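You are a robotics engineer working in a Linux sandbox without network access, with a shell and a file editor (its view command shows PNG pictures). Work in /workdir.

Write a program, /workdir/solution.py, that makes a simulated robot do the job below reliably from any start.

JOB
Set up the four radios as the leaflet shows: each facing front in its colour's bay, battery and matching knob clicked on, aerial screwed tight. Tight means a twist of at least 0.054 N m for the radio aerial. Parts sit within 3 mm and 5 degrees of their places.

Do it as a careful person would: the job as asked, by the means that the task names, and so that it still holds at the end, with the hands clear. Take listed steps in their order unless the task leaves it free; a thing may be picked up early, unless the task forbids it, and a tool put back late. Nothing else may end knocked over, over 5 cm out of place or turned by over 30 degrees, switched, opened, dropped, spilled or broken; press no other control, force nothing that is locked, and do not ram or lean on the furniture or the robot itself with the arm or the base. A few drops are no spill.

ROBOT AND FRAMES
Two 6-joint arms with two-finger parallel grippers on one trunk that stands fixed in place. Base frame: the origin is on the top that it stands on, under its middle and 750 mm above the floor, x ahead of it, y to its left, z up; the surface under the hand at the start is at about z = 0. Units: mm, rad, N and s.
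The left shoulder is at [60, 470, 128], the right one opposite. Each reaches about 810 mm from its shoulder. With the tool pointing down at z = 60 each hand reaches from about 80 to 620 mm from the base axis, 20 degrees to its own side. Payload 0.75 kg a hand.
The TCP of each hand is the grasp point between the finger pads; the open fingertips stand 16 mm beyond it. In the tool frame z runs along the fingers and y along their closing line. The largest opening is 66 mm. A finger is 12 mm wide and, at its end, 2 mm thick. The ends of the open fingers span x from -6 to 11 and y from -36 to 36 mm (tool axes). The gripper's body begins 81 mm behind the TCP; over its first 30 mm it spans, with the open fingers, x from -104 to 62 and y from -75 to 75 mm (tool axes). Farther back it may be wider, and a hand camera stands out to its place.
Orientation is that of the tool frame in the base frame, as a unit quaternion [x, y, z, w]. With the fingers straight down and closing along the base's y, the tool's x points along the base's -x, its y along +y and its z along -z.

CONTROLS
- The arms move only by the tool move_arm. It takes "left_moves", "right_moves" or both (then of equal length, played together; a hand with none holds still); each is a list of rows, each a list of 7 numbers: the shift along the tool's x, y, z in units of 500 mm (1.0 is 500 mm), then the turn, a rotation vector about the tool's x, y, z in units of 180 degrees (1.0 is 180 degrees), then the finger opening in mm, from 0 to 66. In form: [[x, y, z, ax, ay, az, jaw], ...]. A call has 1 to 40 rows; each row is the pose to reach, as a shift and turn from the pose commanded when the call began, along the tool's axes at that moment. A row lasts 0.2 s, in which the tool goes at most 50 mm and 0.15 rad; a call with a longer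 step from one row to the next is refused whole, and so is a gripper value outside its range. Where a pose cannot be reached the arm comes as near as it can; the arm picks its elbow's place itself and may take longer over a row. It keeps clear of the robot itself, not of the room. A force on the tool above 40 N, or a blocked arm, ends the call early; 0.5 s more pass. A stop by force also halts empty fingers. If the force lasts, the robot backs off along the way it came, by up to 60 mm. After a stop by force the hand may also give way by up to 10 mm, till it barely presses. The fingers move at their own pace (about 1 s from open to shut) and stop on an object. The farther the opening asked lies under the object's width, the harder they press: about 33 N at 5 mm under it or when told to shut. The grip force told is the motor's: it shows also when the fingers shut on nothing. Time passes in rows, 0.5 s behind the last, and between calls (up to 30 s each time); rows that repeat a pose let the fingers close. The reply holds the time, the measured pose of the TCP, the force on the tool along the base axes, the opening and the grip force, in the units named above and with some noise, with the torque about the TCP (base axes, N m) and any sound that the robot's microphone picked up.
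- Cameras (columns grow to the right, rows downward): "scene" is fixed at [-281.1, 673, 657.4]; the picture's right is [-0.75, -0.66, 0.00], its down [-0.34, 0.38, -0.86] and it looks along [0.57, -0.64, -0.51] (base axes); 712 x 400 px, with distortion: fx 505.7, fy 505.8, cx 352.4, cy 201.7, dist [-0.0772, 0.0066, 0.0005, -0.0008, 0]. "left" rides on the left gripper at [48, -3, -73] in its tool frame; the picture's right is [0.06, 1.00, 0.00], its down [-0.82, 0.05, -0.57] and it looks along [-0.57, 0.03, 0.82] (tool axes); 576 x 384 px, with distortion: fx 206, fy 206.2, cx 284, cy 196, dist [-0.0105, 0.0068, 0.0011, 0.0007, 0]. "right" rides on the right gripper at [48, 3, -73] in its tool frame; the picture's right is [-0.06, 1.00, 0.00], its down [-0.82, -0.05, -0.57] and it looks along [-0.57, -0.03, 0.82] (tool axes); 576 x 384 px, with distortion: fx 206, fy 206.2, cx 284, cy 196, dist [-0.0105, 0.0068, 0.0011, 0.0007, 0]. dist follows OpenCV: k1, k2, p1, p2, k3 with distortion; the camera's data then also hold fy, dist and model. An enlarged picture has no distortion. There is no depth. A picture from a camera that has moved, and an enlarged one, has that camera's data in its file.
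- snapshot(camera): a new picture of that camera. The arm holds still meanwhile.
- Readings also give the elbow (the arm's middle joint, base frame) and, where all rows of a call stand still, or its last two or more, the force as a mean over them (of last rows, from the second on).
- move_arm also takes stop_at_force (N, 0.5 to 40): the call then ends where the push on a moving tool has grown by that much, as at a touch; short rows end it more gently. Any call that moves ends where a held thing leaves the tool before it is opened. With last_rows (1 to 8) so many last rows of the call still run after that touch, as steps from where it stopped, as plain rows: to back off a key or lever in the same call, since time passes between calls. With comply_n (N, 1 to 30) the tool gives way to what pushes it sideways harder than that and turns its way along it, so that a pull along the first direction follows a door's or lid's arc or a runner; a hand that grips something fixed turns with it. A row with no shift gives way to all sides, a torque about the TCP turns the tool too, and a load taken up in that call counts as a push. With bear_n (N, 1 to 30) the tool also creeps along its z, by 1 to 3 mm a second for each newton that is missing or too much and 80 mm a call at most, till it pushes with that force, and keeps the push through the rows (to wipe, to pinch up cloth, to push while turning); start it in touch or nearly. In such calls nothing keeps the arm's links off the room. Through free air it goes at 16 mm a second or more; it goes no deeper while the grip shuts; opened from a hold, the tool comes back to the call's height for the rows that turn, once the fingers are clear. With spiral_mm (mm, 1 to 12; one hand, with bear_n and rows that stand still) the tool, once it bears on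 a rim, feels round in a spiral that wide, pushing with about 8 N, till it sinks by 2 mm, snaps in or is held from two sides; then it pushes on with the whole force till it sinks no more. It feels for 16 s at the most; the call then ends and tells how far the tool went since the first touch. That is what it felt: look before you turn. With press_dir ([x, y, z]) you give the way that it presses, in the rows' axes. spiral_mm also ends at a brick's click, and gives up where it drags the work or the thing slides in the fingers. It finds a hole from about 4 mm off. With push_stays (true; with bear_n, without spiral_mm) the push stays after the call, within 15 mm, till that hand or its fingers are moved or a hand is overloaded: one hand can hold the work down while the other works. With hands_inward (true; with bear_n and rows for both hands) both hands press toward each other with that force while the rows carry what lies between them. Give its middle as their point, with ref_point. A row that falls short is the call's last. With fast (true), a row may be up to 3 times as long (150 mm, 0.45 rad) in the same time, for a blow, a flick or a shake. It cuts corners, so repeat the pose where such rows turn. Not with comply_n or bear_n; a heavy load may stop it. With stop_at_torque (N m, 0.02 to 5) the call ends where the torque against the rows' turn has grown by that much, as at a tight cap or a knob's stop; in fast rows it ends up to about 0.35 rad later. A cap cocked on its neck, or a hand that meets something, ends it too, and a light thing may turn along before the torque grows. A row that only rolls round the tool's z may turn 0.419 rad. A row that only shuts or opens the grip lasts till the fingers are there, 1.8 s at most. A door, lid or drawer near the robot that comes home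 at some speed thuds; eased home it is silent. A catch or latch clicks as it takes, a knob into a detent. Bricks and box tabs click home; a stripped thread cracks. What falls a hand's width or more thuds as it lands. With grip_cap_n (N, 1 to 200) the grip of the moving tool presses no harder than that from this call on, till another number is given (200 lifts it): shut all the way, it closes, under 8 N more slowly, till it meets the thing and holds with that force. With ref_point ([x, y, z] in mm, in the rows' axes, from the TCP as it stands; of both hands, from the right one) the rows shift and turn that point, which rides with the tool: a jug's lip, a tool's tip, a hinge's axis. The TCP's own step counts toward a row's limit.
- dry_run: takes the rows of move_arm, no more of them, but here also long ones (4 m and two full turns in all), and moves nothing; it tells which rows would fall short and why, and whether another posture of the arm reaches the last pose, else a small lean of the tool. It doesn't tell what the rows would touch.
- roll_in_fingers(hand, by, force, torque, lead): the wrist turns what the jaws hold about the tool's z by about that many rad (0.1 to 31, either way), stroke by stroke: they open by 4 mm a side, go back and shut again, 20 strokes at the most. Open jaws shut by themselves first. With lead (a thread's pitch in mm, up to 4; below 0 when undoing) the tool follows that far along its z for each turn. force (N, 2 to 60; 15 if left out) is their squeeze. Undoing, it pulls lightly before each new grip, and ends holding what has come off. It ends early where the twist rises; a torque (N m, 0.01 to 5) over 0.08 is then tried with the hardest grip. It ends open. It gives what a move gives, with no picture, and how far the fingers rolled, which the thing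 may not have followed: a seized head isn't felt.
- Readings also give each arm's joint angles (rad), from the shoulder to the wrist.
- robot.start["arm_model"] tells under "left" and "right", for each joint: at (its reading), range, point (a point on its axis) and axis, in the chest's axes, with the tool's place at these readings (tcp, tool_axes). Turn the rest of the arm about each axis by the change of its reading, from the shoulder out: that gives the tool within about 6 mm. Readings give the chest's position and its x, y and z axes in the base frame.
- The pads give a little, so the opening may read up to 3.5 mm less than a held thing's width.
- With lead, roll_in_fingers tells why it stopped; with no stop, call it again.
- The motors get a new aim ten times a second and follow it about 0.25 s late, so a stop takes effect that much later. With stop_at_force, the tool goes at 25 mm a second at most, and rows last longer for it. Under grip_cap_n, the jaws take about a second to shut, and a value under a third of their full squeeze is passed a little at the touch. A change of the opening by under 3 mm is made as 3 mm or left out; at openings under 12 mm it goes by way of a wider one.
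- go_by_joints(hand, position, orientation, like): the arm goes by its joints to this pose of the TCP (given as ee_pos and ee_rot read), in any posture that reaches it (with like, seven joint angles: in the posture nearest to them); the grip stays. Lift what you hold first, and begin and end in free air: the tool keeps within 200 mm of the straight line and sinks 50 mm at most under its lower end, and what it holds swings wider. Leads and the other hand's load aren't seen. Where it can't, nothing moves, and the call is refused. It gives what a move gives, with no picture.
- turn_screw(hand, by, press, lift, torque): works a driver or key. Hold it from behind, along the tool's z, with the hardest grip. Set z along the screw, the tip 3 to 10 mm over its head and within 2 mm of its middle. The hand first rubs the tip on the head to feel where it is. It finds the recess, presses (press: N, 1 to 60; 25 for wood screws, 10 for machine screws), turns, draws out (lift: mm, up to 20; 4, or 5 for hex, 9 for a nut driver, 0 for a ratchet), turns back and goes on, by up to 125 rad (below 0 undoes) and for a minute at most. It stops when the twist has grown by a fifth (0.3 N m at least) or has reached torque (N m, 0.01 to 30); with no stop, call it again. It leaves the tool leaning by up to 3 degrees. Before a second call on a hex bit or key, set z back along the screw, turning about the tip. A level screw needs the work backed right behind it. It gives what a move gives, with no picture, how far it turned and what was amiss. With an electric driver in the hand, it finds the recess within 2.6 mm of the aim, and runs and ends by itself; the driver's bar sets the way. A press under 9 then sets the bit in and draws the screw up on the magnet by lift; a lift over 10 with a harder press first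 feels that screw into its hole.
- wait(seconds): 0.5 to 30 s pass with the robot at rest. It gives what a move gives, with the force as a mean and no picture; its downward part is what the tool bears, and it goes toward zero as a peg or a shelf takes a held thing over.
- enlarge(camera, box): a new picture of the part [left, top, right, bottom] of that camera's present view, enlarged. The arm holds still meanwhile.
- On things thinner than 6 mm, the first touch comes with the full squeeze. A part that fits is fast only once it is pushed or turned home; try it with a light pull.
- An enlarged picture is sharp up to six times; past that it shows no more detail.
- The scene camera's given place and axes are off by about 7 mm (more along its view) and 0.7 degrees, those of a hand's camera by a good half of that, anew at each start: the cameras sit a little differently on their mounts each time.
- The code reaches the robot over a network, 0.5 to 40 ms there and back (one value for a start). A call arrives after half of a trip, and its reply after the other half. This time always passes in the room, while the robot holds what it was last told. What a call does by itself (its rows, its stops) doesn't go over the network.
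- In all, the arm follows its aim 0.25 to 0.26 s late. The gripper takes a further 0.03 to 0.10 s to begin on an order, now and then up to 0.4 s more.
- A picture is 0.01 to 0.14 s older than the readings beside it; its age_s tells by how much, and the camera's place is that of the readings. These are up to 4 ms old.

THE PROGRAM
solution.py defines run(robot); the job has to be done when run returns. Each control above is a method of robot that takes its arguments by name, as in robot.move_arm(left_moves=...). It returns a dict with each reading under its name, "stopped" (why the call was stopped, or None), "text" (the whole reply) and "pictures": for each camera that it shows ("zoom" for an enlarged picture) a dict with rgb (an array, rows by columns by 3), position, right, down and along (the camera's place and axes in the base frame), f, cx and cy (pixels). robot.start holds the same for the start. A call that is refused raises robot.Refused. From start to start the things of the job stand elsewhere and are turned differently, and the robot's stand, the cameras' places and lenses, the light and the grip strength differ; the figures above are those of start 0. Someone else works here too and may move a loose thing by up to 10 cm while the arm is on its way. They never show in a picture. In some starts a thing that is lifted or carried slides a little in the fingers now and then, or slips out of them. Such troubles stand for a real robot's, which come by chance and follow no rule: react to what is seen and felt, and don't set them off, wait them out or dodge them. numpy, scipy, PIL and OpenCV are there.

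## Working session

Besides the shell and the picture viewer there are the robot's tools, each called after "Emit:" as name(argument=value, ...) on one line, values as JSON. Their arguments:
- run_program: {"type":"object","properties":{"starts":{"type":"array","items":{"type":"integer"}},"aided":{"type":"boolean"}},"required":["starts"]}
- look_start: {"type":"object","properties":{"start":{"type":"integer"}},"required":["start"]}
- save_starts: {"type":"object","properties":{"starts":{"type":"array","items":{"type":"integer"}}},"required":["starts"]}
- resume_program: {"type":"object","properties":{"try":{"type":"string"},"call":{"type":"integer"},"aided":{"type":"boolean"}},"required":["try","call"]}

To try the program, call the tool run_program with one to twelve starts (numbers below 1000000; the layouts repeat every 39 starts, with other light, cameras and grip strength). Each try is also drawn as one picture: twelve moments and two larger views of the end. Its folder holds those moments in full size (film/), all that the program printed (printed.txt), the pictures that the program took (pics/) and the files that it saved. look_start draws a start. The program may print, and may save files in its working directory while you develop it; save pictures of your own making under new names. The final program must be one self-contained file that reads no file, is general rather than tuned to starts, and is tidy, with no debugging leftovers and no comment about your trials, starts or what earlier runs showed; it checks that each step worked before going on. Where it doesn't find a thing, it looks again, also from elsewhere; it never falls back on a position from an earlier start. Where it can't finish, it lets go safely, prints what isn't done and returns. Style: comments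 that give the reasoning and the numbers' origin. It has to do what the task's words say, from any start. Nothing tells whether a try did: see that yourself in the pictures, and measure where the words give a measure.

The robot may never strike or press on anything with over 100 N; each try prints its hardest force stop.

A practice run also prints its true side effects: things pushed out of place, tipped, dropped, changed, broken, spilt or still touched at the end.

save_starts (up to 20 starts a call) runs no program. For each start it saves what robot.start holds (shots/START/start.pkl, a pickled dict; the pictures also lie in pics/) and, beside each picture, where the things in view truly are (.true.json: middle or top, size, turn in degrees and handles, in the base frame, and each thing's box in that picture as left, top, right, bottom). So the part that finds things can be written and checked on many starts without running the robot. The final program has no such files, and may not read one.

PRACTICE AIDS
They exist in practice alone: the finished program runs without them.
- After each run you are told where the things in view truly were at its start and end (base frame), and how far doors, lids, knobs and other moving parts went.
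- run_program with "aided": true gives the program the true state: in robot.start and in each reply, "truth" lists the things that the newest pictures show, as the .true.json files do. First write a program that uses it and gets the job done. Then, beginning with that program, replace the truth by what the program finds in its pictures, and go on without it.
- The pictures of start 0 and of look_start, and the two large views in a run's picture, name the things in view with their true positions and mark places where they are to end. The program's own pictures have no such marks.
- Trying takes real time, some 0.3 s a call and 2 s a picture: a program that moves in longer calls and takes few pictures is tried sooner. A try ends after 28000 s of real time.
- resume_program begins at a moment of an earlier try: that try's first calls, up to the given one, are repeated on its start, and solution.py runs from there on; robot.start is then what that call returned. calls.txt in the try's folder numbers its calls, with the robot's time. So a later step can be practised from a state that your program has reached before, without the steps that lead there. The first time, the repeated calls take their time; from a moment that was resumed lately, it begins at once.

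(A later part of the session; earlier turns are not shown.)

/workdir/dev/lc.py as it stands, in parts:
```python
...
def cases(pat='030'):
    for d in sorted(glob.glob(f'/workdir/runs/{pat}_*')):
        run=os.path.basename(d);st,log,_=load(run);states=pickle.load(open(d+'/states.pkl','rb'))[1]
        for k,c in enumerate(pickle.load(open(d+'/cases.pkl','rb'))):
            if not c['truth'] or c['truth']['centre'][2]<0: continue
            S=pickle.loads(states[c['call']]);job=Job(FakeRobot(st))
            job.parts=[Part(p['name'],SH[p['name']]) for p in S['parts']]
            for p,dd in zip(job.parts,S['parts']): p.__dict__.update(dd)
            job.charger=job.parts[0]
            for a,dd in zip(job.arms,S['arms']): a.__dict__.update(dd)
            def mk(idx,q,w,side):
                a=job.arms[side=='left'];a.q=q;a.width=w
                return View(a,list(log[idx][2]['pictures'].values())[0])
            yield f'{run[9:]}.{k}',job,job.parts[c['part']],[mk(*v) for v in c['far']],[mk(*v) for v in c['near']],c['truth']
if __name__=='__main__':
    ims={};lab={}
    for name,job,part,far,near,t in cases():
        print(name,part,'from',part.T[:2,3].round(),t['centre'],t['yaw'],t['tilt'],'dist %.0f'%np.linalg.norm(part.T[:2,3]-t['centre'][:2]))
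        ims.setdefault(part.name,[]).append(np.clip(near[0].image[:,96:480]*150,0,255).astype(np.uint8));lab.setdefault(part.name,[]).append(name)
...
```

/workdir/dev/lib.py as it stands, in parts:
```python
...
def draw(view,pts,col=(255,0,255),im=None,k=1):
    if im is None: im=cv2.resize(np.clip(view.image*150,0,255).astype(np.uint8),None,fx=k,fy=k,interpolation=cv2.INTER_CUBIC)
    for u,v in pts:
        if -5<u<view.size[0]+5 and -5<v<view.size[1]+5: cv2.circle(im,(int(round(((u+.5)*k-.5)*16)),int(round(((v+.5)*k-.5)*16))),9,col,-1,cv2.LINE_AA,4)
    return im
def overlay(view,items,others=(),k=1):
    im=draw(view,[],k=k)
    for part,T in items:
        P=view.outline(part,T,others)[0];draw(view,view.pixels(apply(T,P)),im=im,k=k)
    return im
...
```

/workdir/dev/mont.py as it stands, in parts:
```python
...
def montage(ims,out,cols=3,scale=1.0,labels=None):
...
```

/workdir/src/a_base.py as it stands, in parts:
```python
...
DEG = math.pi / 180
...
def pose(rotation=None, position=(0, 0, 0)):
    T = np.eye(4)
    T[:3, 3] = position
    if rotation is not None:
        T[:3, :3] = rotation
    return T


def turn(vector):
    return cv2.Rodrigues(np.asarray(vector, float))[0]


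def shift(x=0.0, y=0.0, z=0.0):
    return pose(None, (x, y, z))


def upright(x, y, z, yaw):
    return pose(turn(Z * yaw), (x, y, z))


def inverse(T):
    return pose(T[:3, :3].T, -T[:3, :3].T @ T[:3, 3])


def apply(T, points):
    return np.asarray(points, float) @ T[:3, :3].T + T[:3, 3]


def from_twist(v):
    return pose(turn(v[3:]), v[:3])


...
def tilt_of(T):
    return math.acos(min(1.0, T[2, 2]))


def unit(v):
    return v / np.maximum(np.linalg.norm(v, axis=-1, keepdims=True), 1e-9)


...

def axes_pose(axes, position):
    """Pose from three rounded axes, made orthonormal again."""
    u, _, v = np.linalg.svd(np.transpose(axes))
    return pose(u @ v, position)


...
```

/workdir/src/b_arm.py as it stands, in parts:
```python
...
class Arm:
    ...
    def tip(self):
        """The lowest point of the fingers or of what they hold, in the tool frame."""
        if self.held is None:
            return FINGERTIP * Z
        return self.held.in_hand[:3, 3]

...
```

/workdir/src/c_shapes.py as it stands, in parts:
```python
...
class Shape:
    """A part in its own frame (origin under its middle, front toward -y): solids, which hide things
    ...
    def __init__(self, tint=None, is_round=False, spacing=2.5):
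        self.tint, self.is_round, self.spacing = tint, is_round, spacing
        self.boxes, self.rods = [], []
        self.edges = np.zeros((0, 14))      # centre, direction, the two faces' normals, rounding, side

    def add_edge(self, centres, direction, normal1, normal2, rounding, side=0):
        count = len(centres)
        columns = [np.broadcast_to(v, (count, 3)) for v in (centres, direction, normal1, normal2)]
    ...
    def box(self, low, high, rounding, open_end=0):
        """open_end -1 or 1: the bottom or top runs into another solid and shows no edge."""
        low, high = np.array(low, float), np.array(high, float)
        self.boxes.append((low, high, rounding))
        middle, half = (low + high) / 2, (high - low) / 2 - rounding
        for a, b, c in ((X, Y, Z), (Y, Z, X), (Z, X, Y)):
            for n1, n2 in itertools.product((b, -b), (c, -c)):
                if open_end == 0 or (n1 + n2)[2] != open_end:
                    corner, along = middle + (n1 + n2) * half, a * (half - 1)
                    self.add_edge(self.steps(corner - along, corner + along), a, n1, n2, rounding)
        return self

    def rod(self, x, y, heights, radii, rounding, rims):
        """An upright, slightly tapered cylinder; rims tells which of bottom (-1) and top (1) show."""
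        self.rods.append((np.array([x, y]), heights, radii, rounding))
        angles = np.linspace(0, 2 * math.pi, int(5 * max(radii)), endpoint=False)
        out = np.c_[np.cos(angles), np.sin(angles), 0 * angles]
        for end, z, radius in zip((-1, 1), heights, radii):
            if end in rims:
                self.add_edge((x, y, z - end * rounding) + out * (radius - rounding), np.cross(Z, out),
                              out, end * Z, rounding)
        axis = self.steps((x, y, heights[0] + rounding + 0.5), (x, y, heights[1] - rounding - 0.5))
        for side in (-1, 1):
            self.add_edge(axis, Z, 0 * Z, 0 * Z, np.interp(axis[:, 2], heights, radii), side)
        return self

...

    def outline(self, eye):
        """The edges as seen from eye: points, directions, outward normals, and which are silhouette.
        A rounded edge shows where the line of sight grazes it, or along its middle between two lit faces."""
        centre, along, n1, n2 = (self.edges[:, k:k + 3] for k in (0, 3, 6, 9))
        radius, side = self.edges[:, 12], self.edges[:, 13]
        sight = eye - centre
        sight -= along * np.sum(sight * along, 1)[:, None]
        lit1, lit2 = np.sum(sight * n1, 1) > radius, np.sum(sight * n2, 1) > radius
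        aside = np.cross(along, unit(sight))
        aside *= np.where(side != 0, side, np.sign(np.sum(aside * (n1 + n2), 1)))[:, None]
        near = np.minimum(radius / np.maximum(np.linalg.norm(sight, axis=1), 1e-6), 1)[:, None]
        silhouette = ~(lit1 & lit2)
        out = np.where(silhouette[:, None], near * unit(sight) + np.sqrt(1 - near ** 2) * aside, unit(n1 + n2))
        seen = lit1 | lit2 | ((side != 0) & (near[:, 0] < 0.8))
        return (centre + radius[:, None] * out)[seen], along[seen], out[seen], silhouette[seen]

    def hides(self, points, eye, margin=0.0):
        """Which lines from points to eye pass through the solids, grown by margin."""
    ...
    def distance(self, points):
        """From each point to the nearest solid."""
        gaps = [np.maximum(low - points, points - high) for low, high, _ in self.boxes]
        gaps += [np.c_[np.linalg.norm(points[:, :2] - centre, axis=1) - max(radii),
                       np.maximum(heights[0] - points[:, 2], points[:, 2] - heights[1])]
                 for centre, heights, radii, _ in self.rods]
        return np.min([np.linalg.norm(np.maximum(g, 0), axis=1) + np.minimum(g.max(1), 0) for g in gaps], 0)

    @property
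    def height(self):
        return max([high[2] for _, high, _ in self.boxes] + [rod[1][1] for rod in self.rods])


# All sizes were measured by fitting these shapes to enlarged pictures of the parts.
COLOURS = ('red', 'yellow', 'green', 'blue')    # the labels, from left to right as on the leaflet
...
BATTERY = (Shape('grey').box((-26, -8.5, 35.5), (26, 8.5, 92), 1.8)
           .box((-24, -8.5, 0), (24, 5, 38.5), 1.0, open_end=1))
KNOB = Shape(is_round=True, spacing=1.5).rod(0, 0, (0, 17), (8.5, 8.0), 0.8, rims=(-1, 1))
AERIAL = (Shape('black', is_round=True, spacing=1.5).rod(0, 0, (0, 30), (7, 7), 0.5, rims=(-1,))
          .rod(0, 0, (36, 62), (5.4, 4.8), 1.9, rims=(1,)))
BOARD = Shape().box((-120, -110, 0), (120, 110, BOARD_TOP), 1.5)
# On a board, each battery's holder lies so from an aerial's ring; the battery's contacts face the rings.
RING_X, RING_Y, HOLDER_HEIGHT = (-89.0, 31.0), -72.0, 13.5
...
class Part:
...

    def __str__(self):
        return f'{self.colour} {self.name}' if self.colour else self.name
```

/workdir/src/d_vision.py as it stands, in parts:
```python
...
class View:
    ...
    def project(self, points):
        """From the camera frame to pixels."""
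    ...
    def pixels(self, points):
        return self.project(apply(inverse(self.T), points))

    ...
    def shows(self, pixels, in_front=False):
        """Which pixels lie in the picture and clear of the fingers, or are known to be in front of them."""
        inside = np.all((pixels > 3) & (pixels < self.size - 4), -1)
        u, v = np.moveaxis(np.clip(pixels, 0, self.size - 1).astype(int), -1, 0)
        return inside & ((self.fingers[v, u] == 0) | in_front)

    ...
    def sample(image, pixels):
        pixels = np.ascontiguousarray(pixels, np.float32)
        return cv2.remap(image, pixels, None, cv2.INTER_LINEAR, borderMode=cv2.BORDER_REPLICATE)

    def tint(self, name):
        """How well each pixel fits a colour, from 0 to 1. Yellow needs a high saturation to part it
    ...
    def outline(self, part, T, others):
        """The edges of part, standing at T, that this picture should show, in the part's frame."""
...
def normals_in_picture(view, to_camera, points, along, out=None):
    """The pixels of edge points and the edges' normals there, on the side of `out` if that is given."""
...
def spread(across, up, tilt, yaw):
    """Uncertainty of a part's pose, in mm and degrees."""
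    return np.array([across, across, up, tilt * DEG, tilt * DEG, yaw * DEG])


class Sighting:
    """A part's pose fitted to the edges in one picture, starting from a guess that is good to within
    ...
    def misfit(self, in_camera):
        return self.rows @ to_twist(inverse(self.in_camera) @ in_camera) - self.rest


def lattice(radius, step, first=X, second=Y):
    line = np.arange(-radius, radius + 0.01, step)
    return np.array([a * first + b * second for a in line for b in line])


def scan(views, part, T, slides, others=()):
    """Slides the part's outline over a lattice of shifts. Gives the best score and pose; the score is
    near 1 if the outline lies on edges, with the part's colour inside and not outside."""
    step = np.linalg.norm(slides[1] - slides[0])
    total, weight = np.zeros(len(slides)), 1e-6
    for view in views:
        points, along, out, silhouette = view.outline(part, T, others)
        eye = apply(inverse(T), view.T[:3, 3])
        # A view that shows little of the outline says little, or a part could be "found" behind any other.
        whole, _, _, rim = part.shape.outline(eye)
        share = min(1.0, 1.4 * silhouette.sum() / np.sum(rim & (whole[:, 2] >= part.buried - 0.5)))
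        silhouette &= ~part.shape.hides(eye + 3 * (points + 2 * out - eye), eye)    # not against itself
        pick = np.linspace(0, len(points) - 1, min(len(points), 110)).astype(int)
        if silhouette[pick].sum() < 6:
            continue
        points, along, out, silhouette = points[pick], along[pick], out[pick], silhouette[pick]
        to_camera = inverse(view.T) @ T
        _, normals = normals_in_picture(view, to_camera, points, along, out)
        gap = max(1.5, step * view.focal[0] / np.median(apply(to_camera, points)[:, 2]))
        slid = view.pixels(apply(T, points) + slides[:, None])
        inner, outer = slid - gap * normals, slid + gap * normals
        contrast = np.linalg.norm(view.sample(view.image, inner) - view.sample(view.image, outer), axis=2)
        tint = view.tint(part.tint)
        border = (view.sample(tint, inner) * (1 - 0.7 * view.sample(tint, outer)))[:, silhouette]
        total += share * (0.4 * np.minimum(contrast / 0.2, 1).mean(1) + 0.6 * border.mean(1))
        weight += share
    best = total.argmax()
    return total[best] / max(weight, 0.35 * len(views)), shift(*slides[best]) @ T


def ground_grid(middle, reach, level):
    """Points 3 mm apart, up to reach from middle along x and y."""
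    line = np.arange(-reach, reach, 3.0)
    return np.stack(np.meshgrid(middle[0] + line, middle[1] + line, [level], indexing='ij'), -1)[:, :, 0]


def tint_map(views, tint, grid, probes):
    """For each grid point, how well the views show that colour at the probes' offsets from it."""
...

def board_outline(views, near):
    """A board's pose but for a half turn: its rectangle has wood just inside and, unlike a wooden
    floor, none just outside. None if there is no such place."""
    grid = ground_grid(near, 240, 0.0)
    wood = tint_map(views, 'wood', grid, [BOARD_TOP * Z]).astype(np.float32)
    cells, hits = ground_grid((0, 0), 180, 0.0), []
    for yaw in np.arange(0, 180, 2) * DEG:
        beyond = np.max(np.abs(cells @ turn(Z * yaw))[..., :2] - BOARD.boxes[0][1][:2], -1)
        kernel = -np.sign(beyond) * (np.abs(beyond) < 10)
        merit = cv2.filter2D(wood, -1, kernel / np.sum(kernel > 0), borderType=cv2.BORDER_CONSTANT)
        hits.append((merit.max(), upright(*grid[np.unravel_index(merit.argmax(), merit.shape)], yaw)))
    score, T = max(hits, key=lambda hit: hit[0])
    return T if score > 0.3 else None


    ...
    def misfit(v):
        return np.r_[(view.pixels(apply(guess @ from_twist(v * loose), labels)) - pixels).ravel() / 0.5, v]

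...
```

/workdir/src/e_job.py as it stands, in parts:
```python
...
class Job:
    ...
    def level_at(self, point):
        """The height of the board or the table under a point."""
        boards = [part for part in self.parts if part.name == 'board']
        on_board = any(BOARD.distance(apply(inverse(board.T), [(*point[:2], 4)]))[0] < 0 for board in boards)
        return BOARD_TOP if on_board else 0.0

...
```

View /workdir/pics/a.png

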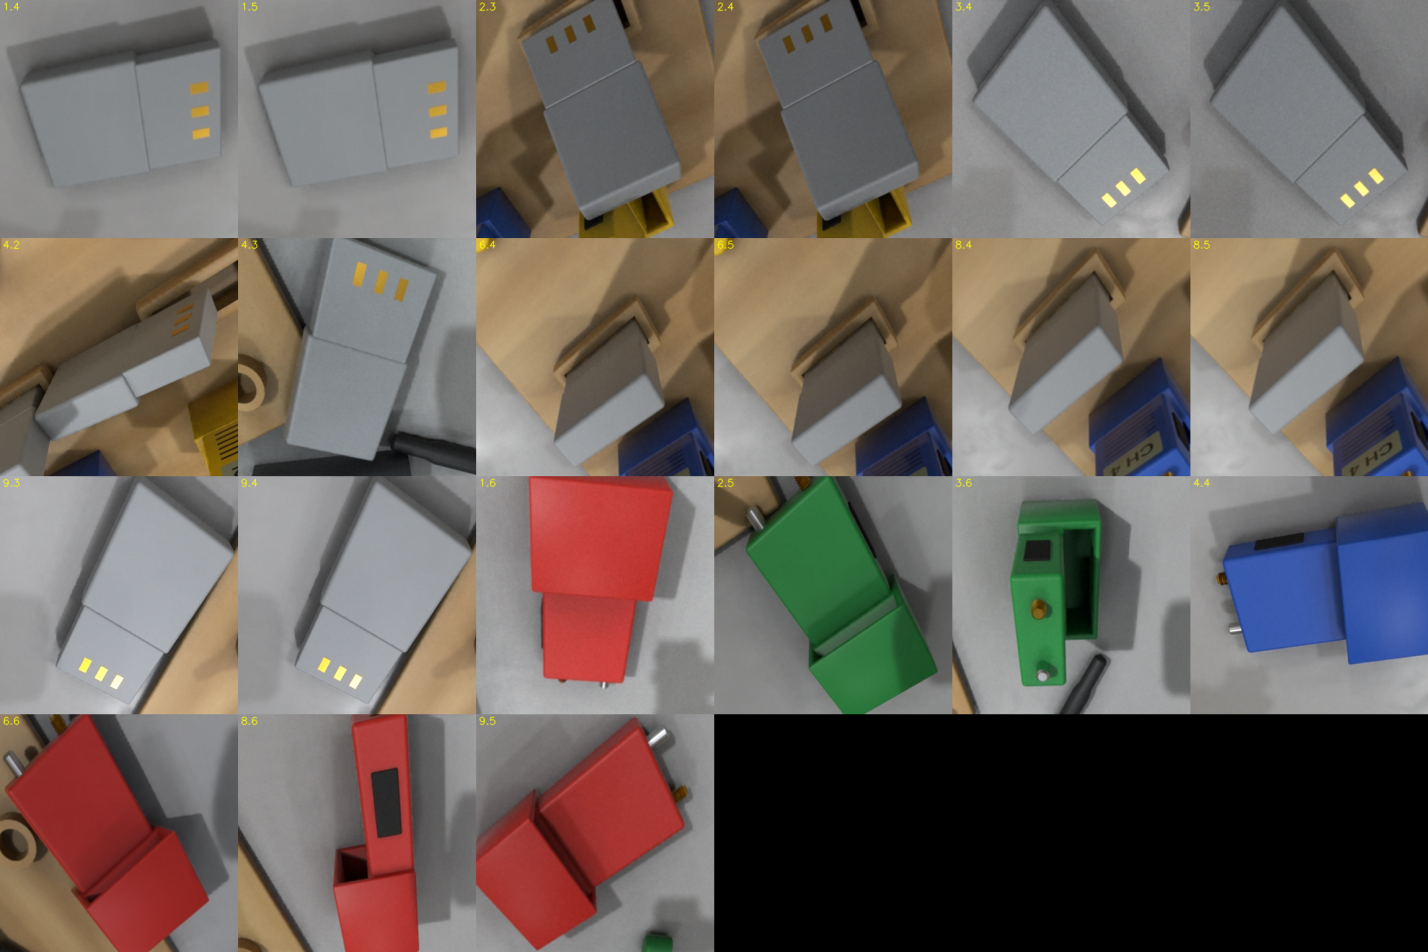

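View /workdir/pics/b.png

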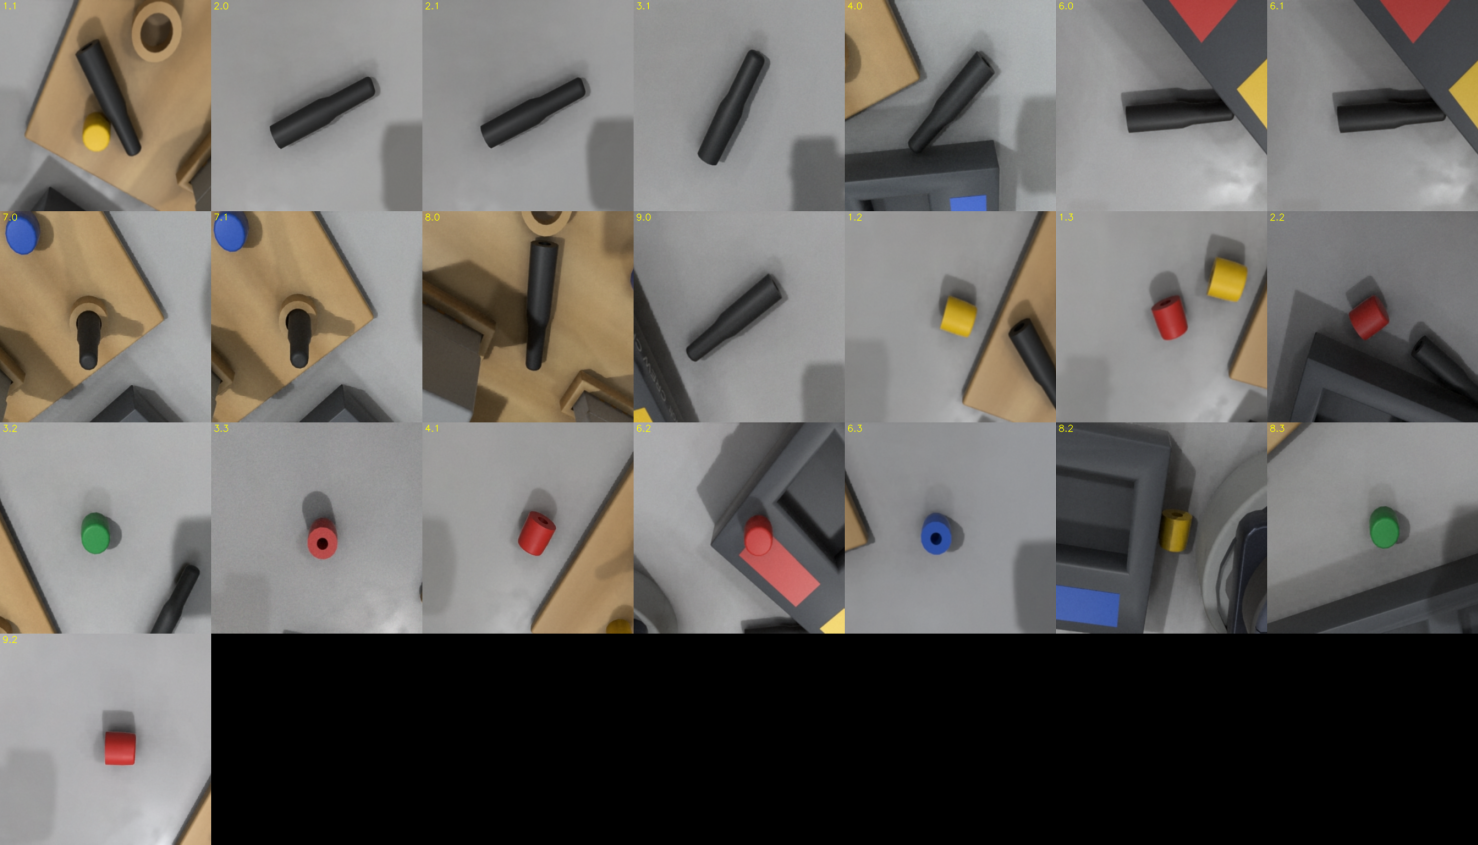

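```bash
cd /workdir/dev; python - <<'E'
s=open('lc.py').read()
s=s.replace("""            if not c['truth'] or c['truth']['centre'][2]<0: continue
            S=""","""            S=""")
s=s.replace("""            yield f'""","""            part=job.parts[c['part']];best=None
            for v in c['far']:
                for t in log[v[0]][2]['truth']:
                    if part.name in t['name'].split()[-1] and (part.colour or '') in t['name'] and t['centre'][2]>0:
                        if any(np.linalg.norm(apply(o.T,o.shape.height/2*Z)-t['centre'])<14 for o in job.parts if o is not part and o.name==part.name): continue
                        if any(n==part.name and np.linalg.norm(np.subtract(o,t['centre']))<14 for n,o in old): continue
                        d=np.linalg.norm(part.T[:2,3]-t['centre'][:2])
                        if d<260 and (best is None or d<best[0]): best=d,t
            if c['truth']: old.append((part.name,c['truth']['centre']))
            if best is None: continue
            old.append((part.name,best[1]['centre']))
            if not c['truth'] or np.linalg.norm(np.subtract(best[1]['centre'],c['truth']['centre']))>25: c['near']=[]
            else: best=0,[t for t in log[c['near'][0][0]][2]['truth'] if t['name']==best[1]['name'] and np.linalg.norm(np.subtract(t['centre'],best[1]['centre']))<40][0]
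            c['truth']=best[1]
            yield f'""")
s=s.replace("        for k,c in enumerate(","        old=[]\n        for k,c in enumerate(")
s=s[:s.index("if __name__")]
open('lc.py','w').write(s)
E
cat > ly2.py <<'E'
from lc import *
import time
def hull_points(shape):
    groups=[np.array(list(itertools.product(*zip(low,high)))) for low,high,_ in shape.boxes]
    groups+=[np.array([(c[0]+r*math.cos(a),c[1]+r*math.sin(a),z) for z,r in zip(h,rr) for a in np.arange(8)*math.pi/4]) for c,h,rr,_ in shape.rods]
    return groups
def edge_maps(view,others,reach):
    gx,gy=(cv2.Sobel(view.image,-1,*d,scale=1/4) for d in ((1,0),(0,1)))
    xx,yy,xy=(cv2.GaussianBlur(np.sum(a*b,2),(0,0),0.8) for a,b in((gx,gx),(gy,gy),(gx,gy)))
    strength=np.clip((np.hypot(xx-yy,2*xy)**.5-0.025)/0.05,0,1);angle=0.5*np.arctan2(2*xy,xx-yy)
    free=view.fingers==0;cover=np.zeros(free.shape,np.uint8)
    for o in others:
        for g in hull_points(o.shape):
            if apply(inverse(view.T)@o.T,g)[:,2].min()>20: cv2.fillConvexPoly(cover,cv2.convexHull(view.pixels(apply(o.T,g)).astype(np.int32)),1)
    free&=cv2.dilate(cover,np.ones((3,3),np.uint8))==0
    free[[0,-1]]=free[:,[0,-1]]=False
    r=max(1,round(reach*view.focal[0]/view.T[2,3]));k=cv2.getStructuringElement(cv2.MORPH_ELLIPSE,(2*r+1,)*2)
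    maps=[]
    for a in np.arange(12)*math.pi/12:
        m=(strength*free*np.maximum(np.cos(2*(angle-a)),0)**4).astype(np.float32)
        maps.append(cv2.GaussianBlur(cv2.dilate(m,k),(0,0),r/2)*free)
    return np.array(maps),free
def sweep(views,maps,part,T,slides):
    tot=seen=tt=ts=0
    shape=part.shape
    core=np.concatenate([g.mean(0)+0.6*(g[::len(g)//8]-g.mean(0)) for g in hull_points(shape)[:2]])
    for view,(m,free) in zip(views,maps):
        eye=apply(inverse(T),view.T[:3,3]);points,along,out,sil=shape.outline(eye)
        keep=np.flatnonzero(~shape.hides(points,eye)&(sil|(part.tint=='grey')))
        keep=keep[np.linspace(0,len(keep)-1,48).astype(int)]
        _,n=normals_in_picture(view,inverse(view.T)@T,points[keep],along[keep])
        o=np.round(np.arctan2(n[:,1],n[:,0])*12/math.pi).astype(int)%12
        u,v=np.moveaxis(np.clip(view.pixels(apply(T,np.r_[points[keep],core])+slides[:,None])+.5,0,view.size-1).astype(int),-1,0)
        f=free[v,u]
        tot=tot+m[o,v[:,:48],u[:,:48]].mean(1);seen=seen+f[:,:48].mean(1)
        tt=tt+(view.tint(part.tint)[v,u]*f)[:,48:].mean(1);ts=ts+f[:,48:].mean(1)
    score=tot/(seen+0.3)*tt/(ts+0.1)
    b=score.argmax();return score[b],shift(*slides[b])@T
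def centre(shape): return np.array([0,0,shape.height/2])
def resting(shape,R):
    P=np.concatenate(hull_points(shape))
    T=pose(R)@shift(*-centre(shape));return shift(z=-apply(T,P)[:,2].min())@T
ATT=dict(aerial=[0*X,90*X],knob=[0*X,90*X],battery=[0*X,45*X,-45*X,90*X,90*Y],radio=[0*X,90*X,-90*X,90*Y,-90*Y])
def candidates(job,views,part,middle,reach):
    others=[o for o in job.parts if o is not part and o.name not in('board','charger')]
    step=3 if part.name=='knob' else 5
    maps=[edge_maps(v,others,0.6*step) for v in views]
    hits=[]
    slides=np.concatenate([lattice(30,step)+z*Z for z in(0,12)])
    for off in lattice(reach,60):
        x,y,_=np.r_[middle,0]+off
        if tint_map(views,part.tint,ground_grid((x,y),36,0),[15*Z]).max()<0.4: continue
        lv=job.level_at((x,y))
        for att in ATT[part.name]:
            A=resting(part.shape,turn(att*DEG))
            yaws=(0,) if part.shape.is_round and not att.any() else range(0,360,15)
            hits.append(max((sweep(views,maps,part,upright(x,y,lv,yaw*DEG)@A,slides) for yaw in yaws),key=lambda h:h[0]))
    return sorted(hits,key=lambda h:-h[0])
if __name__=='__main__':
  res={}
  for k,(name,job,part,far,near,t) in enumerate(cases()):
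    if k%2!=int(sys.argv[1]): continue
    t0=time.time();hits=candidates(job,far,part,part.T[:2,3],120);res[name]=hits[:15]
    d=[np.linalg.norm(apply(T,centre(part.shape))-t['centre']) for s,T in hits]
    rank=next((i for i,x in enumerate(d) if x<16),-1)
    print(name,part,'tilt',t['tilt'],'z',t['centre'][2],'dist %.0f'%np.linalg.norm(part.T[:2,3]-t['centre'][:2]),'rank',rank,'%.2f d %.0f tilt %.0f'%(hits[rank][0],d[rank],tilt_of(hits[rank][1])/DEG) if rank>=0 else '','best false %.2f'%max([h[0] for h,x in zip(hits,d) if x>35]+[0]),'%.0fs'%(time.time()-t0),flush=True)
  pickle.dump(res,open(f'/tmp/hits{sys.argv[1]}.pkl','wb'))
E
export OMP_NUM_THREADS=1 OPENBLAS_NUM_THREADS=1; (python ly2.py 0 > /tmp/o0 2>&1 & python ly2.py 1 > /tmp/o1 2>&1; wait); sort -k2,2 /tmp/o0 /tmp/o1
```

```text
1.1 aerial tilt 0 z 52.0 dist 3 rank 5 0.33 d 13 tilt 0 best false 0.54 4s
2.0 aerial tilt 90 z 7.0 dist 28 rank 0 0.41 d 8 tilt 90 best false 0.37 4s
3.1 aerial tilt 90 z 7.0 dist 31 rank 3 0.42 d 3 tilt 90 best false 0.64 4s
4.0 aerial tilt 90 z 7.0 dist 76 rank 1 0.40 d 4 tilt 90 best false 0.41 3s
6.0 aerial tilt 90 z 7.0 dist 218 rank -1  best false 0.36 2s
6.1 aerial tilt 90 z 16.0 dist 46 rank 0 0.51 d 7 tilt 90 best false 0.32 3s
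8.0 aerial tilt 90 z 16.0 dist 48 rank 0 0.40 d 6 tilt 90 best false 0.33 3s
9.0 aerial tilt 90 z 7.0 dist 21 rank 10 0.30 d 6 tilt 90 best false 0.50 5s
1.4 battery tilt 90 z 9.0 dist 118 rank 1 0.59 d 1 tilt 90 best false 0.61 36s
1.5 battery tilt 92 z 31.0 dist 54 rank 0 0.74 d 7 tilt 90 best false 0.57 30s
2.3 battery tilt 40 z 58.0 dist 33 rank 0 0.70 d 14 tilt 45 best false 0.48 29s
3.4 battery tilt 90 z 9.0 dist 89 rank 0 0.70 d 2 tilt 90 best false 0.53 33s
3.5 battery tilt 26 z 64.0 dist 14 rank -1  best false 0.57 27s
4.2 battery tilt 102 z 44.0 dist 48 rank 0 0.63 d 9 tilt 90 best false 0.58 26s
4.3 battery tilt 82 z 14.0 dist 41 rank 0 0.74 d 7 tilt 90 best false 0.56 31s
6.4 battery tilt 35 z 60.0 dist 15 rank -1  best false 0.64 33s
6.5 battery tilt 88 z 48.0 dist 52 rank 52 0.26 d 13 tilt 45 best false 0.60 22s
8.4 battery tilt 0 z 55.0 dist 8 rank 0 0.68 d 8 tilt 0 best false 0.56 29s
9.3 battery tilt 90 z 9.0 dist 78 rank 0 0.70 d 14 tilt 90 best false 0.58 37s
9.4 battery tilt 102 z 44.0 dist 55 rank 1 0.60 d 13 tilt 90 best false 0.63 25s
4.4 blue radio tilt 90 z 20.0 dist 82 rank 0 0.78 d 3 tilt 90 best false 0.58 12s
6.3 blue knob tilt 180 z 9.0 dist 28 rank 0 0.81 d 8 tilt 0 best false 0.00 1s
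2.5 green radio tilt 89 z 21.0 dist 61 rank 0 0.65 d 5 tilt 90 best false 0.44 14s
3.2 green knob tilt 0 z 9.0 dist 6 rank 0 0.81 d 6 tilt 0 best false 0.00 1s
3.6 green radio tilt 0 z 54.0 dist 70 rank 0 0.57 d 12 tilt 0 best false 0.29 13s
8.3 green knob tilt 0 z 9.0 dist 110 rank 0 0.73 d 5 tilt 0 best false 0.00 1s
1.3 red knob tilt 88 z 8.0 dist 17 rank 0 0.68 d 3 tilt 0 best false 0.49 3s
1.6 red radio tilt 90 z 20.0 dist 102 rank 0 0.70 d 4 tilt 90 best false 0.51 10s
2.2 red knob tilt 90 z 8.0 dist 95 rank 0 0.73 d 5 tilt 0 best false 0.00 1s
3.3 red knob tilt 180 z 9.0 dist 40 rank 0 0.79 d 2 tilt 0 best false 0.53 5s
4.1 red knob tilt 90 z 8.0 dist 91 rank 0 0.76 d 3 tilt 90 best false 0.33 2s
6.2 red knob tilt 0 z 43.0 dist 13 rank -1  best false 0.60 2s
6.6 red radio tilt 90 z 29.0 dist 83 rank 0 0.70 d 15 tilt 90 best false 0.46 10s
8.6 red radio tilt 94 z 27.0 dist 97 rank 0 0.65 d 7 tilt 90 best false 0.50 6s
9.2 red knob tilt 88 z 8.0 dist 16 rank 0 0.75 d 9 tilt 90 best false 0.00 1s
9.5 red radio tilt 90 z 20.0 dist 90 rank 0 0.75 d 7 tilt 90 best false 0.53 15s
1.2 yellow knob tilt 88 z 8.0 dist 22 rank 0 0.76 d 3 tilt 0 best false 0.00 1s
8.2 yellow knob tilt 90 z 9.0 dist 168 rank 0 0.58 d 14 tilt 90 best false 0.00 1s
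```

```bash
cd /workdir; python - <<'E'
s=open('src/c_shapes.py').read()
s=s.replace("""        self.edges = np.zeros((0, 14))      # centre, direction, the two faces' normals, rounding, side
""","""        self.edges = np.zeros((0, 14))      # centre, direction, the two faces' normals, rounding, side
        self.hulls = []                     # each solid's corners
        self.telltale = None
""")
s=s.replace("""        self.boxes.append((low, high, rounding))
""","""        self.boxes.append((low, high, rounding))
        self.hulls.append(np.array(list(itertools.product(*zip(low, high)))))
""")
s=s.replace("""        self.rods.append((np.array([x, y]), heights, radii, rounding))
""","""        self.rods.append((np.array([x, y]), heights, radii, rounding))
        self.hulls.append(np.array([(x, y, z) + turn(Z * angle * DEG) @ X * radius
                                    for z, radius in zip(heights, radii) for angle in range(0, 360, 45)]))
""")
s=s.replace("""    def outline(self, eye):
        \"\"\"The edges as seen from eye""","""    def dark_patch(self, middle, first, second):
        \"\"\"A patch with something dark in it, which tells that face from the opposite one.\"\"\"
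        self.telltale = middle + lattice(1, 0.1, first, second), unit(np.cross(first, second))
        return self

    def outline(self, eye):
        \"\"\"The edges as seen from eye""")
s=s.replace("""        return max([high[2] for _, high, _ in self.boxes] + [rod[1][1] for rod in self.rods])
""","""        return max(hull[:, 2].max() for hull in self.hulls)

    @property
    def middle(self):
        return self.height / 2 * Z

    def resting(self, R):
        \"\"\"The pose, turned by R, with its middle over the origin and its lowest corner at height 0.\"\"\"
        T = pose(R, -R @ self.middle)
        return shift(z=-apply(T, np.concatenate(self.hulls))[:, 2].min()) @ T
""")
s=s.replace("""           .box((-24, -8.5, 0), (24, 5, 38.5), 1.0, open_end=1))
KNOB = Shape(is_round=True, spacing=1.5).rod(0, 0, (0, 17), (8.5, 8.0), 0.8, rims=(-1, 1))
""","""           .box((-24, -8.5, 0), (24, 5, 38.5), 1.0, open_end=1)
           .dark_patch((0, 8.5, 66), 13 * Z, 17 * X))       # the lettering on its back
KNOB = (Shape(is_round=True, spacing=1.5).rod(0, 0, (0, 17), (8.5, 8.0), 0.8, rims=(-1, 1))
        .dark_patch((0, 0, 0), 4.5 * Y, 4.5 * X))           # the hole for the shaft
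""")
s=s.replace("""    def __str__(self):
        return f'{self.colour}""","""    @property
    def middle(self):
        return apply(self.T, self.shape.middle)

    def __str__(self):
        return f'{self.colour}""")
open('src/c_shapes.py','w').write(s)
v=open('src/d_vision.py').read()
lat=v[v.index("def lattice("):v.index("def scan(")]
v=v.replace(lat,'')
a=open('src/a_base.py').read()
a=a.replace("def axes_pose(",lat+"def axes_pose(")
open('src/a_base.py','w').write(a)
new='''class EdgeMap:
    """Where a view has edges, by direction and spread over reach mm, so that very many poses can be
    tried quickly. What the fingers and the known parts cover is left out."""

    DIRECTIONS = 12

    def __init__(self, view, part, others, reach):
        self.view = view
        covered = view.fingers.copy()
        for other in others:
            for hull in other.shape.hulls if other is not part and other.tint else ():
                seen = apply(inverse(view.T) @ other.T, hull)
                if seen[:, 2].min() > 20:
                    cv2.fillConvexPoly(covered, cv2.convexHull(view.project(seen).astype(np.int32)), 1)
        covered[[0, -1]] = covered[:, [0, -1]] = 1
        self.open = cv2.dilate(covered, np.ones((3, 3), np.uint8)) == 0
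        # A battery hardly stands out from the table, so a step of 0.075 in brightness counts in full.
        gx, gy = (cv2.Sobel(view.image, -1, *order, scale=1 / 4) for order in ((1, 0), (0, 1)))
        cos2, sin2 = (cv2.GaussianBlur(np.sum(g, 2), (0, 0), 0.8) for g in (gx * gx - gy * gy, 2 * gx * gy))
        strength = self.open * np.clip((np.hypot(cos2, sin2) ** 0.5 - 0.025) / 0.05, 0, 1)
        radius = max(1, round(reach * view.focal[0] / view.T[2, 3]))
        disc = cv2.getStructuringElement(cv2.MORPH_ELLIPSE, (2 * radius + 1,) * 2)

        def widened(image):
            return cv2.GaussianBlur(cv2.dilate(image.astype(np.float32), disc), (0, 0), radius / 2) * self.open

        self.edges = np.array([widened(strength * np.maximum(np.cos(np.arctan2(sin2, cos2) - angle), 0) ** 4)
                               for angle in np.arange(self.DIRECTIONS) * 2 * math.pi / self.DIRECTIONS])
        self.inside = widened(view.tint(part.tint))
        self.outside = widened(1 - view.tint(part.tint) * (part.tint != 'grey'))


def sweep(maps, part, T, slides):
    """Like scan, for a part in any attitude and on edge maps: the best score and pose."""
    shape, found, shown = part.shape, 0.0, 0.0
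    core = np.concatenate([hull.mean(0) + 0.6 * (hull[::len(hull) // 8] - hull.mean(0)) for hull in shape.hulls[:2]])
    for edge_map in maps:
        view = edge_map.view
        eye = apply(inverse(T), view.T[:3, 3])
        points, along, out, silhouette = shape.outline(eye)
        pick = np.flatnonzero(~shape.hides(points, eye) & (silhouette | (part.tint == 'grey')))
        pick = pick[np.linspace(0, len(pick) - 1, 48).astype(int)]
        _, normals = normals_in_picture(view, inverse(view.T) @ T, points[pick], along[pick])
        direction = np.round(np.arctan2(*normals.T[::-1]) / math.pi * EdgeMap.DIRECTIONS).astype(int) % EdgeMap.DIRECTIONS
        values, counts = [], []
        for probes, image, layer in ((points[pick], edge_map.edges, (direction,)), (core, edge_map.inside, ()),
                                     ((points + 3 * out)[pick[::3]], edge_map.outside, ())):
            pixels = np.clip(view.pixels(apply(T, probes) + slides[:, None]) + 0.5, 0, view.size - 1).astype(int)
            where = pixels[..., 1], pixels[..., 0]
            values.append(image[layer + where].mean(1))
            counts.append(edge_map.open[where].mean(1))
        found, shown = found + np.array(values), shown + np.array(counts)
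    score = np.prod(found / (shown + 0.15), 0)
    return score.max(), shift(*slides[score.argmax()]) @ T


def attitudes(part):
    """For each way in which a part may come to rest, its poses all round, over the origin."""
    tips = {'radio': (90 * X, -90 * X, 90 * Y, -90 * Y),
            'battery': (30 * X, -30 * X, 55 * X, -55 * X, 90 * X, 90 * Y, 110 * Y, 70 * Y)}.get(part.name, (90 * X,))
    return [[upright(0, 0, 0, yaw * DEG) @ part.shape.resting(turn(tip * DEG))
             for yaw in (range(0, 360, 15) if tip.any() or not part.shape.is_round else (0,))] for tip in (0 * X, *tips)]


def fit_pose(views, part, T, others):
    """Fits a pose that is good to some millimetres to several views at once. Gives its merit and the
    pose: the share of its edges that were found, and more or less for a dark patch seen or missed."""
    doubt = spread(5, 5, 8, 8)
    for reach in (5, 4, 3, 2, 1.5, 1):
        sightings = [s for s in (Sighting(view, part, T, doubt, others, (reach,)) for view in views) if s.count]
        rows = np.concatenate([s.rows for s in sightings] + [np.diag(1 / doubt)])
        errors = np.concatenate([s.misfit(inverse(s.view.T) @ T) for s in sightings] + [np.zeros(6)])
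        T = T @ from_twist(np.linalg.lstsq(rows, -errors, rcond=None)[0])
    sightings = [Sighting(view, part, T, spread(0.5, 0.5, 0.5, 0.5), others, (1.5, 1, 0.7)) for view in views]
    whole = sum(len(part.shape.outline(apply(inverse(T), view.T[:3, 3]))[0]) for view in views)
    support = sum(s.support * s.count for s in sightings) / max(sum(s.count for s in sightings), 0.35 * whole)
    signs = []
    for sighting in sightings if part.shape.telltale else ():
        (points, normal), view = part.shape.telltale, sighting.view
        pixels = view.pixels(apply(sighting.T, points))
        if unit(apply(inverse(T), view.T[:3, 3]) - points.mean(0)) @ normal > 0.2 and view.shows(pixels).all():
            light = view.sample(view.image, pixels[None]).max(2)
            signs.append(0.1 if np.quantile(light, 0.06) < 0.62 * np.median(light) else -0.1)
    return support + max(signs, default=0.0), T


def identify(views, part, T, others):
    """The best of the poses that the part may have near T, and its merit, from close views."""
    maps = [EdgeMap(view, part, others, 2.0) for view in views]
    middle = apply(T, part.shape.middle)
    slides = np.concatenate([lattice(12, 4) + z * Z for z in (-6, 0, 6)])
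    hits = [sweep(maps, part, shift(*middle - apply(A, part.shape.middle)) @ A, slides)
            for ring in attitudes(part) for A in ring]
    fits = [fit_pose(views, part, T, others) for T in [T] + [T for _, T in sorted(hits, key=lambda hit: -hit[0])[:6]]]
    T = max(fits, key=lambda fit: fit[0])[1]
    # The outlines are nearly the same after half a turn about any of the part's axes.
    flips = [shift(*part.shape.middle) @ pose(turn(math.pi * axis), (0, 0, 0)) @ shift(*-part.shape.middle) for axis in (X, Y, Z)]
    return max(fits + [fit_pose(views, part, T @ flip, others) for flip in flips], key=lambda fit: fit[0])


'''
v=v.replace("def board_outline(",new+"def board_outline(")
open('src/d_vision.py','w').write(v)
E
cat > dev/ly3.py <<'E'
from lc import *
import time
def candidates(job,views,part,middle,reach):
    step=3 if part.name=='knob' else 5
    maps=[EdgeMap(v,part,job.parts,0.6*step) for v in views]
    hits=[]
    slides=np.concatenate([lattice(30,step)+z*Z for z in(0,13)])
    for off in lattice(reach,60):
        x,y,_=np.r_[middle,0]+off
        if tint_map(views,part.tint,ground_grid((x,y),36,0),[15*Z]).max()<0.3: continue
        for ring in attitudes(part):
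            hits.append(max((sweep(maps,part,shift(x,y,job.level_at((x,y)))@A,slides) for A in ring),key=lambda h:h[0]))
    out=[]
    for s,T in sorted(hits,key=lambda h:-h[0]):
        if all(np.linalg.norm(apply(T,part.shape.middle)-apply(o,part.shape.middle))>25 for _,o in out): out.append((s,T))
    return out
ims=[];lab=[]
for k,(name,job,part,far,near,t) in enumerate(cases()):
    if k%2!=int(sys.argv[1]) or (len(sys.argv)>2 and part.name not in sys.argv[2]): continue
    t0=time.time();hits=candidates(job,far,part,part.T[:2,3],120)
    d=[np.linalg.norm(apply(T,part.shape.middle)-t['centre']) for s,T in hits]
    rank=next((i for i,x in enumerate(d) if x<22),-1)
    msg=''
    if near and rank>=0:
        m,T=identify(near,part,hits[rank][1],job.parts)
        msg='| near %.2f d %s tilt %.0f'%(m,(apply(T,part.shape.middle)-t['centre']).round(),tilt_of(T)/DEG)
        ims.append(overlay(near[0],[(part,T)],job.parts)[:,96:480]);lab.append(name)
    ff=[fit_pose(far,part,T,job.parts)[0] for s,T in hits[:5]]
    print(name,part.name,'tilt',t['tilt'],'z',t['centre'][2],'dist %.0f'%np.linalg.norm(part.T[:2,3]-t['centre'][:2]),'rank',rank,'%.2f d %.0f'%(hits[rank][0],d[rank]) if rank>=0 else '','false %.2f'%max([h[0] for h,x in zip(hits,d) if x>35]+[0]),np.round(ff,2),msg,'%.0fs'%(time.time()-t0),flush=True)
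pickle.dump((ims,lab),open(f'/tmp/ims{sys.argv[1]}.pkl','wb'))
E
cd dev; export OMP_NUM_THREADS=1 OPENBLAS_NUM_THREADS=1; (timeout 570 python ly3.py 0 > /tmp/o0 2>&1 & timeout 570 python ly3.py 1 > /tmp/o1 2>&1; wait); sort -k2,2 /tmp/o0 /tmp/o1
```

```text
1.1 aerial tilt 0 z 52.0 dist 3 rank 1 0.54 d 13 false 0.60 [0.   0.8  0.37 0.35 0.  ]  4s
2.0 aerial tilt 90 z 7.0 dist 28 rank 0 0.72 d 3 false 0.30 [1.   0.45 0.41 0.5  0.37] | near 1.00 d [-0.  3.  1.] tilt 90 6s
3.1 aerial tilt 90 z 7.0 dist 31 rank 0 0.65 d 3 false 0.52 [0.68 0.46 0.45 0.35 0.94] | near 0.97 d [ 6. -0.  3.] tilt 91 7s
4.0 aerial tilt 90 z 7.0 dist 76 rank 0 0.55 d 14 false 0.46 [1.   0.   0.53 0.24 0.33] | near 0.93 d [ 2. -1.  1.] tilt 90 7s
6.0 aerial tilt 90 z 7.0 dist 218 rank -1  false 0.41 [0.44 0.   0.35 0.   0.33]  4s
6.1 aerial tilt 90 z 16.0 dist 46 rank 0 0.69 d 7 false 0.28 [0.59 0.2  0.42 0.43 0.31]  4s
8.0 aerial tilt 90 z 16.0 dist 48 rank 0 0.65 d 6 false 0.34 [0.64 0.44 0.54 0.22 0.32] | near 0.96 d [-5.  2.  1.] tilt 90 6s
9.0 aerial tilt 90 z 7.0 dist 21 rank 0 0.55 d 6 false 0.47 [0.61 0.   0.   0.   0.  ] | near 0.99 d [ 7. -1.  0.] tilt 90 6s
1.4 battery tilt 90 z 9.0 dist 118 rank 2 0.58 d 1 false 0.60 [0.44 0.36 0.61 0.4  0.5 ] | near 0.80 d [ 1.  0. -2.] tilt 92 81s
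1.5 battery tilt 92 z 31.0 dist 54 rank 0 0.72 d 7 false 0.61 [0.77 0.42 0.44 0.46 0.3 ]  73s
2.3 battery tilt 40 z 58.0 dist 33 rank 0 0.66 d 19 false 0.58 [0.61 0.64 0.5  0.57 0.41] | near 0.85 d [-4.  4.  2.] tilt 40 77s
3.4 battery tilt 90 z 9.0 dist 89 rank 0 0.72 d 2 false 0.57 [0.69 0.43 0.   0.1  0.48] | near 0.90 d [ 2. -4.  1.] tilt 91 95s
3.5 battery tilt 26 z 64.0 dist 14 rank 0 0.65 d 3 false 0.62 [0.48 0.55 0.54 0.25 0.25]  75s
4.2 battery tilt 102 z 44.0 dist 48 rank 0 0.69 d 8 false 0.67 [0.83 0.53 0.56 0.43 0.53] | near 0.73 d [ 4. -1.  3.] tilt 102 80s
4.3 battery tilt 82 z 14.0 dist 41 rank 0 0.74 d 7 false 0.55 [0.77 0.75 0.1  0.26 0.47] | near 0.88 d [ 3. -0.  1.] tilt 82 93s
6.4 battery tilt 35 z 60.0 dist 15 rank 1 0.62 d 12 false 0.63 [0.43 0.65 0.34 0.43 0.43]  68s
6.5 battery tilt 88 z 48.0 dist 52 rank 0 0.60 d 16 false 0.60 [0.49 0.77 0.55 0.59 0.68]  61s
8.4 battery tilt 0 z 55.0 dist 8 rank 0 0.68 d 8 false 0.54 [0.91 0.48 0.53 0.31 0.45] | near 0.83 d [-8.  2.  2.] tilt 1 74s
9.4 battery tilt 102 z 44.0 dist 55 rank 0 0.70 d 12 false 0.61 [0.85 0.4  0.83 0.51 0.65]  57s
1.2 knob tilt 88 z 8.0 dist 22 rank 0 0.74 d 3 false 0.00 [0.7] | near 0.93 d [2. 1. 1.] tilt 87 2s
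1.3 knob tilt 88 z 8.0 dist 17 rank 0 0.66 d 1 false 0.38 [ 0.86 -0.1  -0.1 ] | near 0.82 d [2. 1. 1.] tilt 88 4s
2.2 knob tilt 90 z 8.0 dist 95 rank 0 0.71 d 5 false 0.00 [0.72] | near 0.81 d [-3.  2.  1.] tilt 91 3s
3.2 knob tilt 0 z 9.0 dist 6 rank 0 0.80 d 6 false 0.00 [0.86] | near 0.82 d [ 6. -1.  3.] tilt 0 2s
3.3 knob tilt 180 z 9.0 dist 40 rank 0 0.78 d 2 false 0.42 [0.89 0.   0.  ] | near 1.07 d [ 3. -4.  3.] tilt 179 7s
4.1 knob tilt 90 z 8.0 dist 91 rank 0 0.74 d 3 false 0.28 [0.78 0.  ] | near 0.87 d [ 4. -1.  2.] tilt 90 3s
6.2 knob tilt 0 z 43.0 dist 13 rank -1  false 0.39 [0. 0.]  3s
6.3 knob tilt 180 z 9.0 dist 28 rank 0 0.79 d 8 false 0.00 [0.92] | near 1.05 d [ 9. -1.  2.] tilt 180 3s
8.2 knob tilt 90 z 9.0 dist 168 rank 0 0.60 d 15 false 0.00 [0.66] | near 0.69 d [-8.  1. -2.] tilt 90 3s
8.3 knob tilt 0 z 9.0 dist 110 rank 0 0.74 d 8 false 0.00 [0.97] | near 0.85 d [-6.  2.  0.] tilt 0 3s
9.2 knob tilt 88 z 8.0 dist 16 rank 0 0.74 d 9 false 0.00 [0.91] | near 0.86 d [ 8. -1.  2.] tilt 88 3s
1.6 radio tilt 90 z 20.0 dist 102 rank 0 0.62 d 8 false 0.38 [0.85 0.47 0.33 0.39 0.32] | near 0.88 d [ 4.  3. -0.] tilt 91 16s
2.5 radio tilt 89 z 21.0 dist 61 rank 0 0.57 d 5 false 0.36 [0.88 0.44 0.37 0.38 0.33] | near 0.86 d [-1.  4.  0.] tilt 90 22s
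3.6 radio tilt 0 z 54.0 dist 70 rank 0 0.59 d 13 false 0.25 [0.77 0.39 0.38 0.33 0.39] | near 0.85 d [ 6. -1.  1.] tilt 0 19s
4.4 radio tilt 90 z 20.0 dist 82 rank 0 0.72 d 3 false 0.43 [0.95 0.53 0.33 0.41 0.26] | near 0.93 d [ 4. -0.  1.] tilt 90 17s
6.6 radio tilt 90 z 29.0 dist 83 rank 0 0.57 d 15 false 0.29 [0.84 0.29 0.35 0.47 0.26] | near 0.88 d [ 8. -2.  1.] tilt 90 13s
8.6 radio tilt 94 z 27.0 dist 97 rank 0 0.62 d 7 false 0.39 [0.89 0.54 0.31] | near 0.94 d [-5.  1.  1.] tilt 94 9s
```

```bash
cd /workdir/dev; grep -h "!!" ../runs/030_start7/log.txt ../runs/030_start9/log.txt | grep -v thud | cut -c1-420 | head -4; cat > fx.py <<'E'
from lc import *
def ring(x,y,z,r): return [(x+r*math.cos(a),y+r*math.sin(a),z) for a in np.linspace(0,6.28,60)]
P=ring(0,0,0,52)+ring(0,0,35,52)+ring(0,0,105,42)
for s in(-1,1): P+=ring(60,470*s,0,110)+ring(60,470*s,10,110)+ring(60,470*s,80,65)
P+=[(435,y,0) for y in range(-300,300,8)]
ims=[]
for name,job,part,far,near,t in cases():
    if name in('1.4','3.6','9.2'):
        Q=list(P)
        for b in job.parts:
            if b.name=='board' and b.T[2,3]>-1:
                for x in RING_X:
                    Q+=list(apply(b.T,ring(x,RING_Y,22.5,12)[::4]));Q+=list(apply(b.T,[(x+29+a,RING_Y+74+c,22.5) for a in(-29,29) for c in(-13,10)]))
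        for v in (far[0],far[2]): 
            q=apply(inverse(v.T),Q);ims.append(draw(v,v.project(q[q[:,2]>60]),k=2)[:480,150:1000])
montage(ims,'/workdir/pics/a.png',cols=2,scale=0.9)
E
python fx.py
```

```text
[159]   !! move_arm ["left hand out of reach, approached as far as the arm can: row 21 (row 21: the arm would meet the robot's body; short by 1.0 mm and 0.122 rad)"]
[160]   !! move_arm ["left hand out of reach, approached as far as the arm can: row 1 (row 1: the arm would meet the robot's body; short by 12.0 mm and 0.052 rad)"]
[161]   !! move_arm ["left hand out of reach, approached as far as the arm can: row 1 (row 1: the arm would meet the robot's body; short by 12.0 mm and 0.052 rad)"]
[162]   !! move_arm ["left hand out of reach, approached as far as the arm can: row 1 (row 1: the arm would meet the robot's body; short by 9.0 mm and 0.017 rad)"]
```

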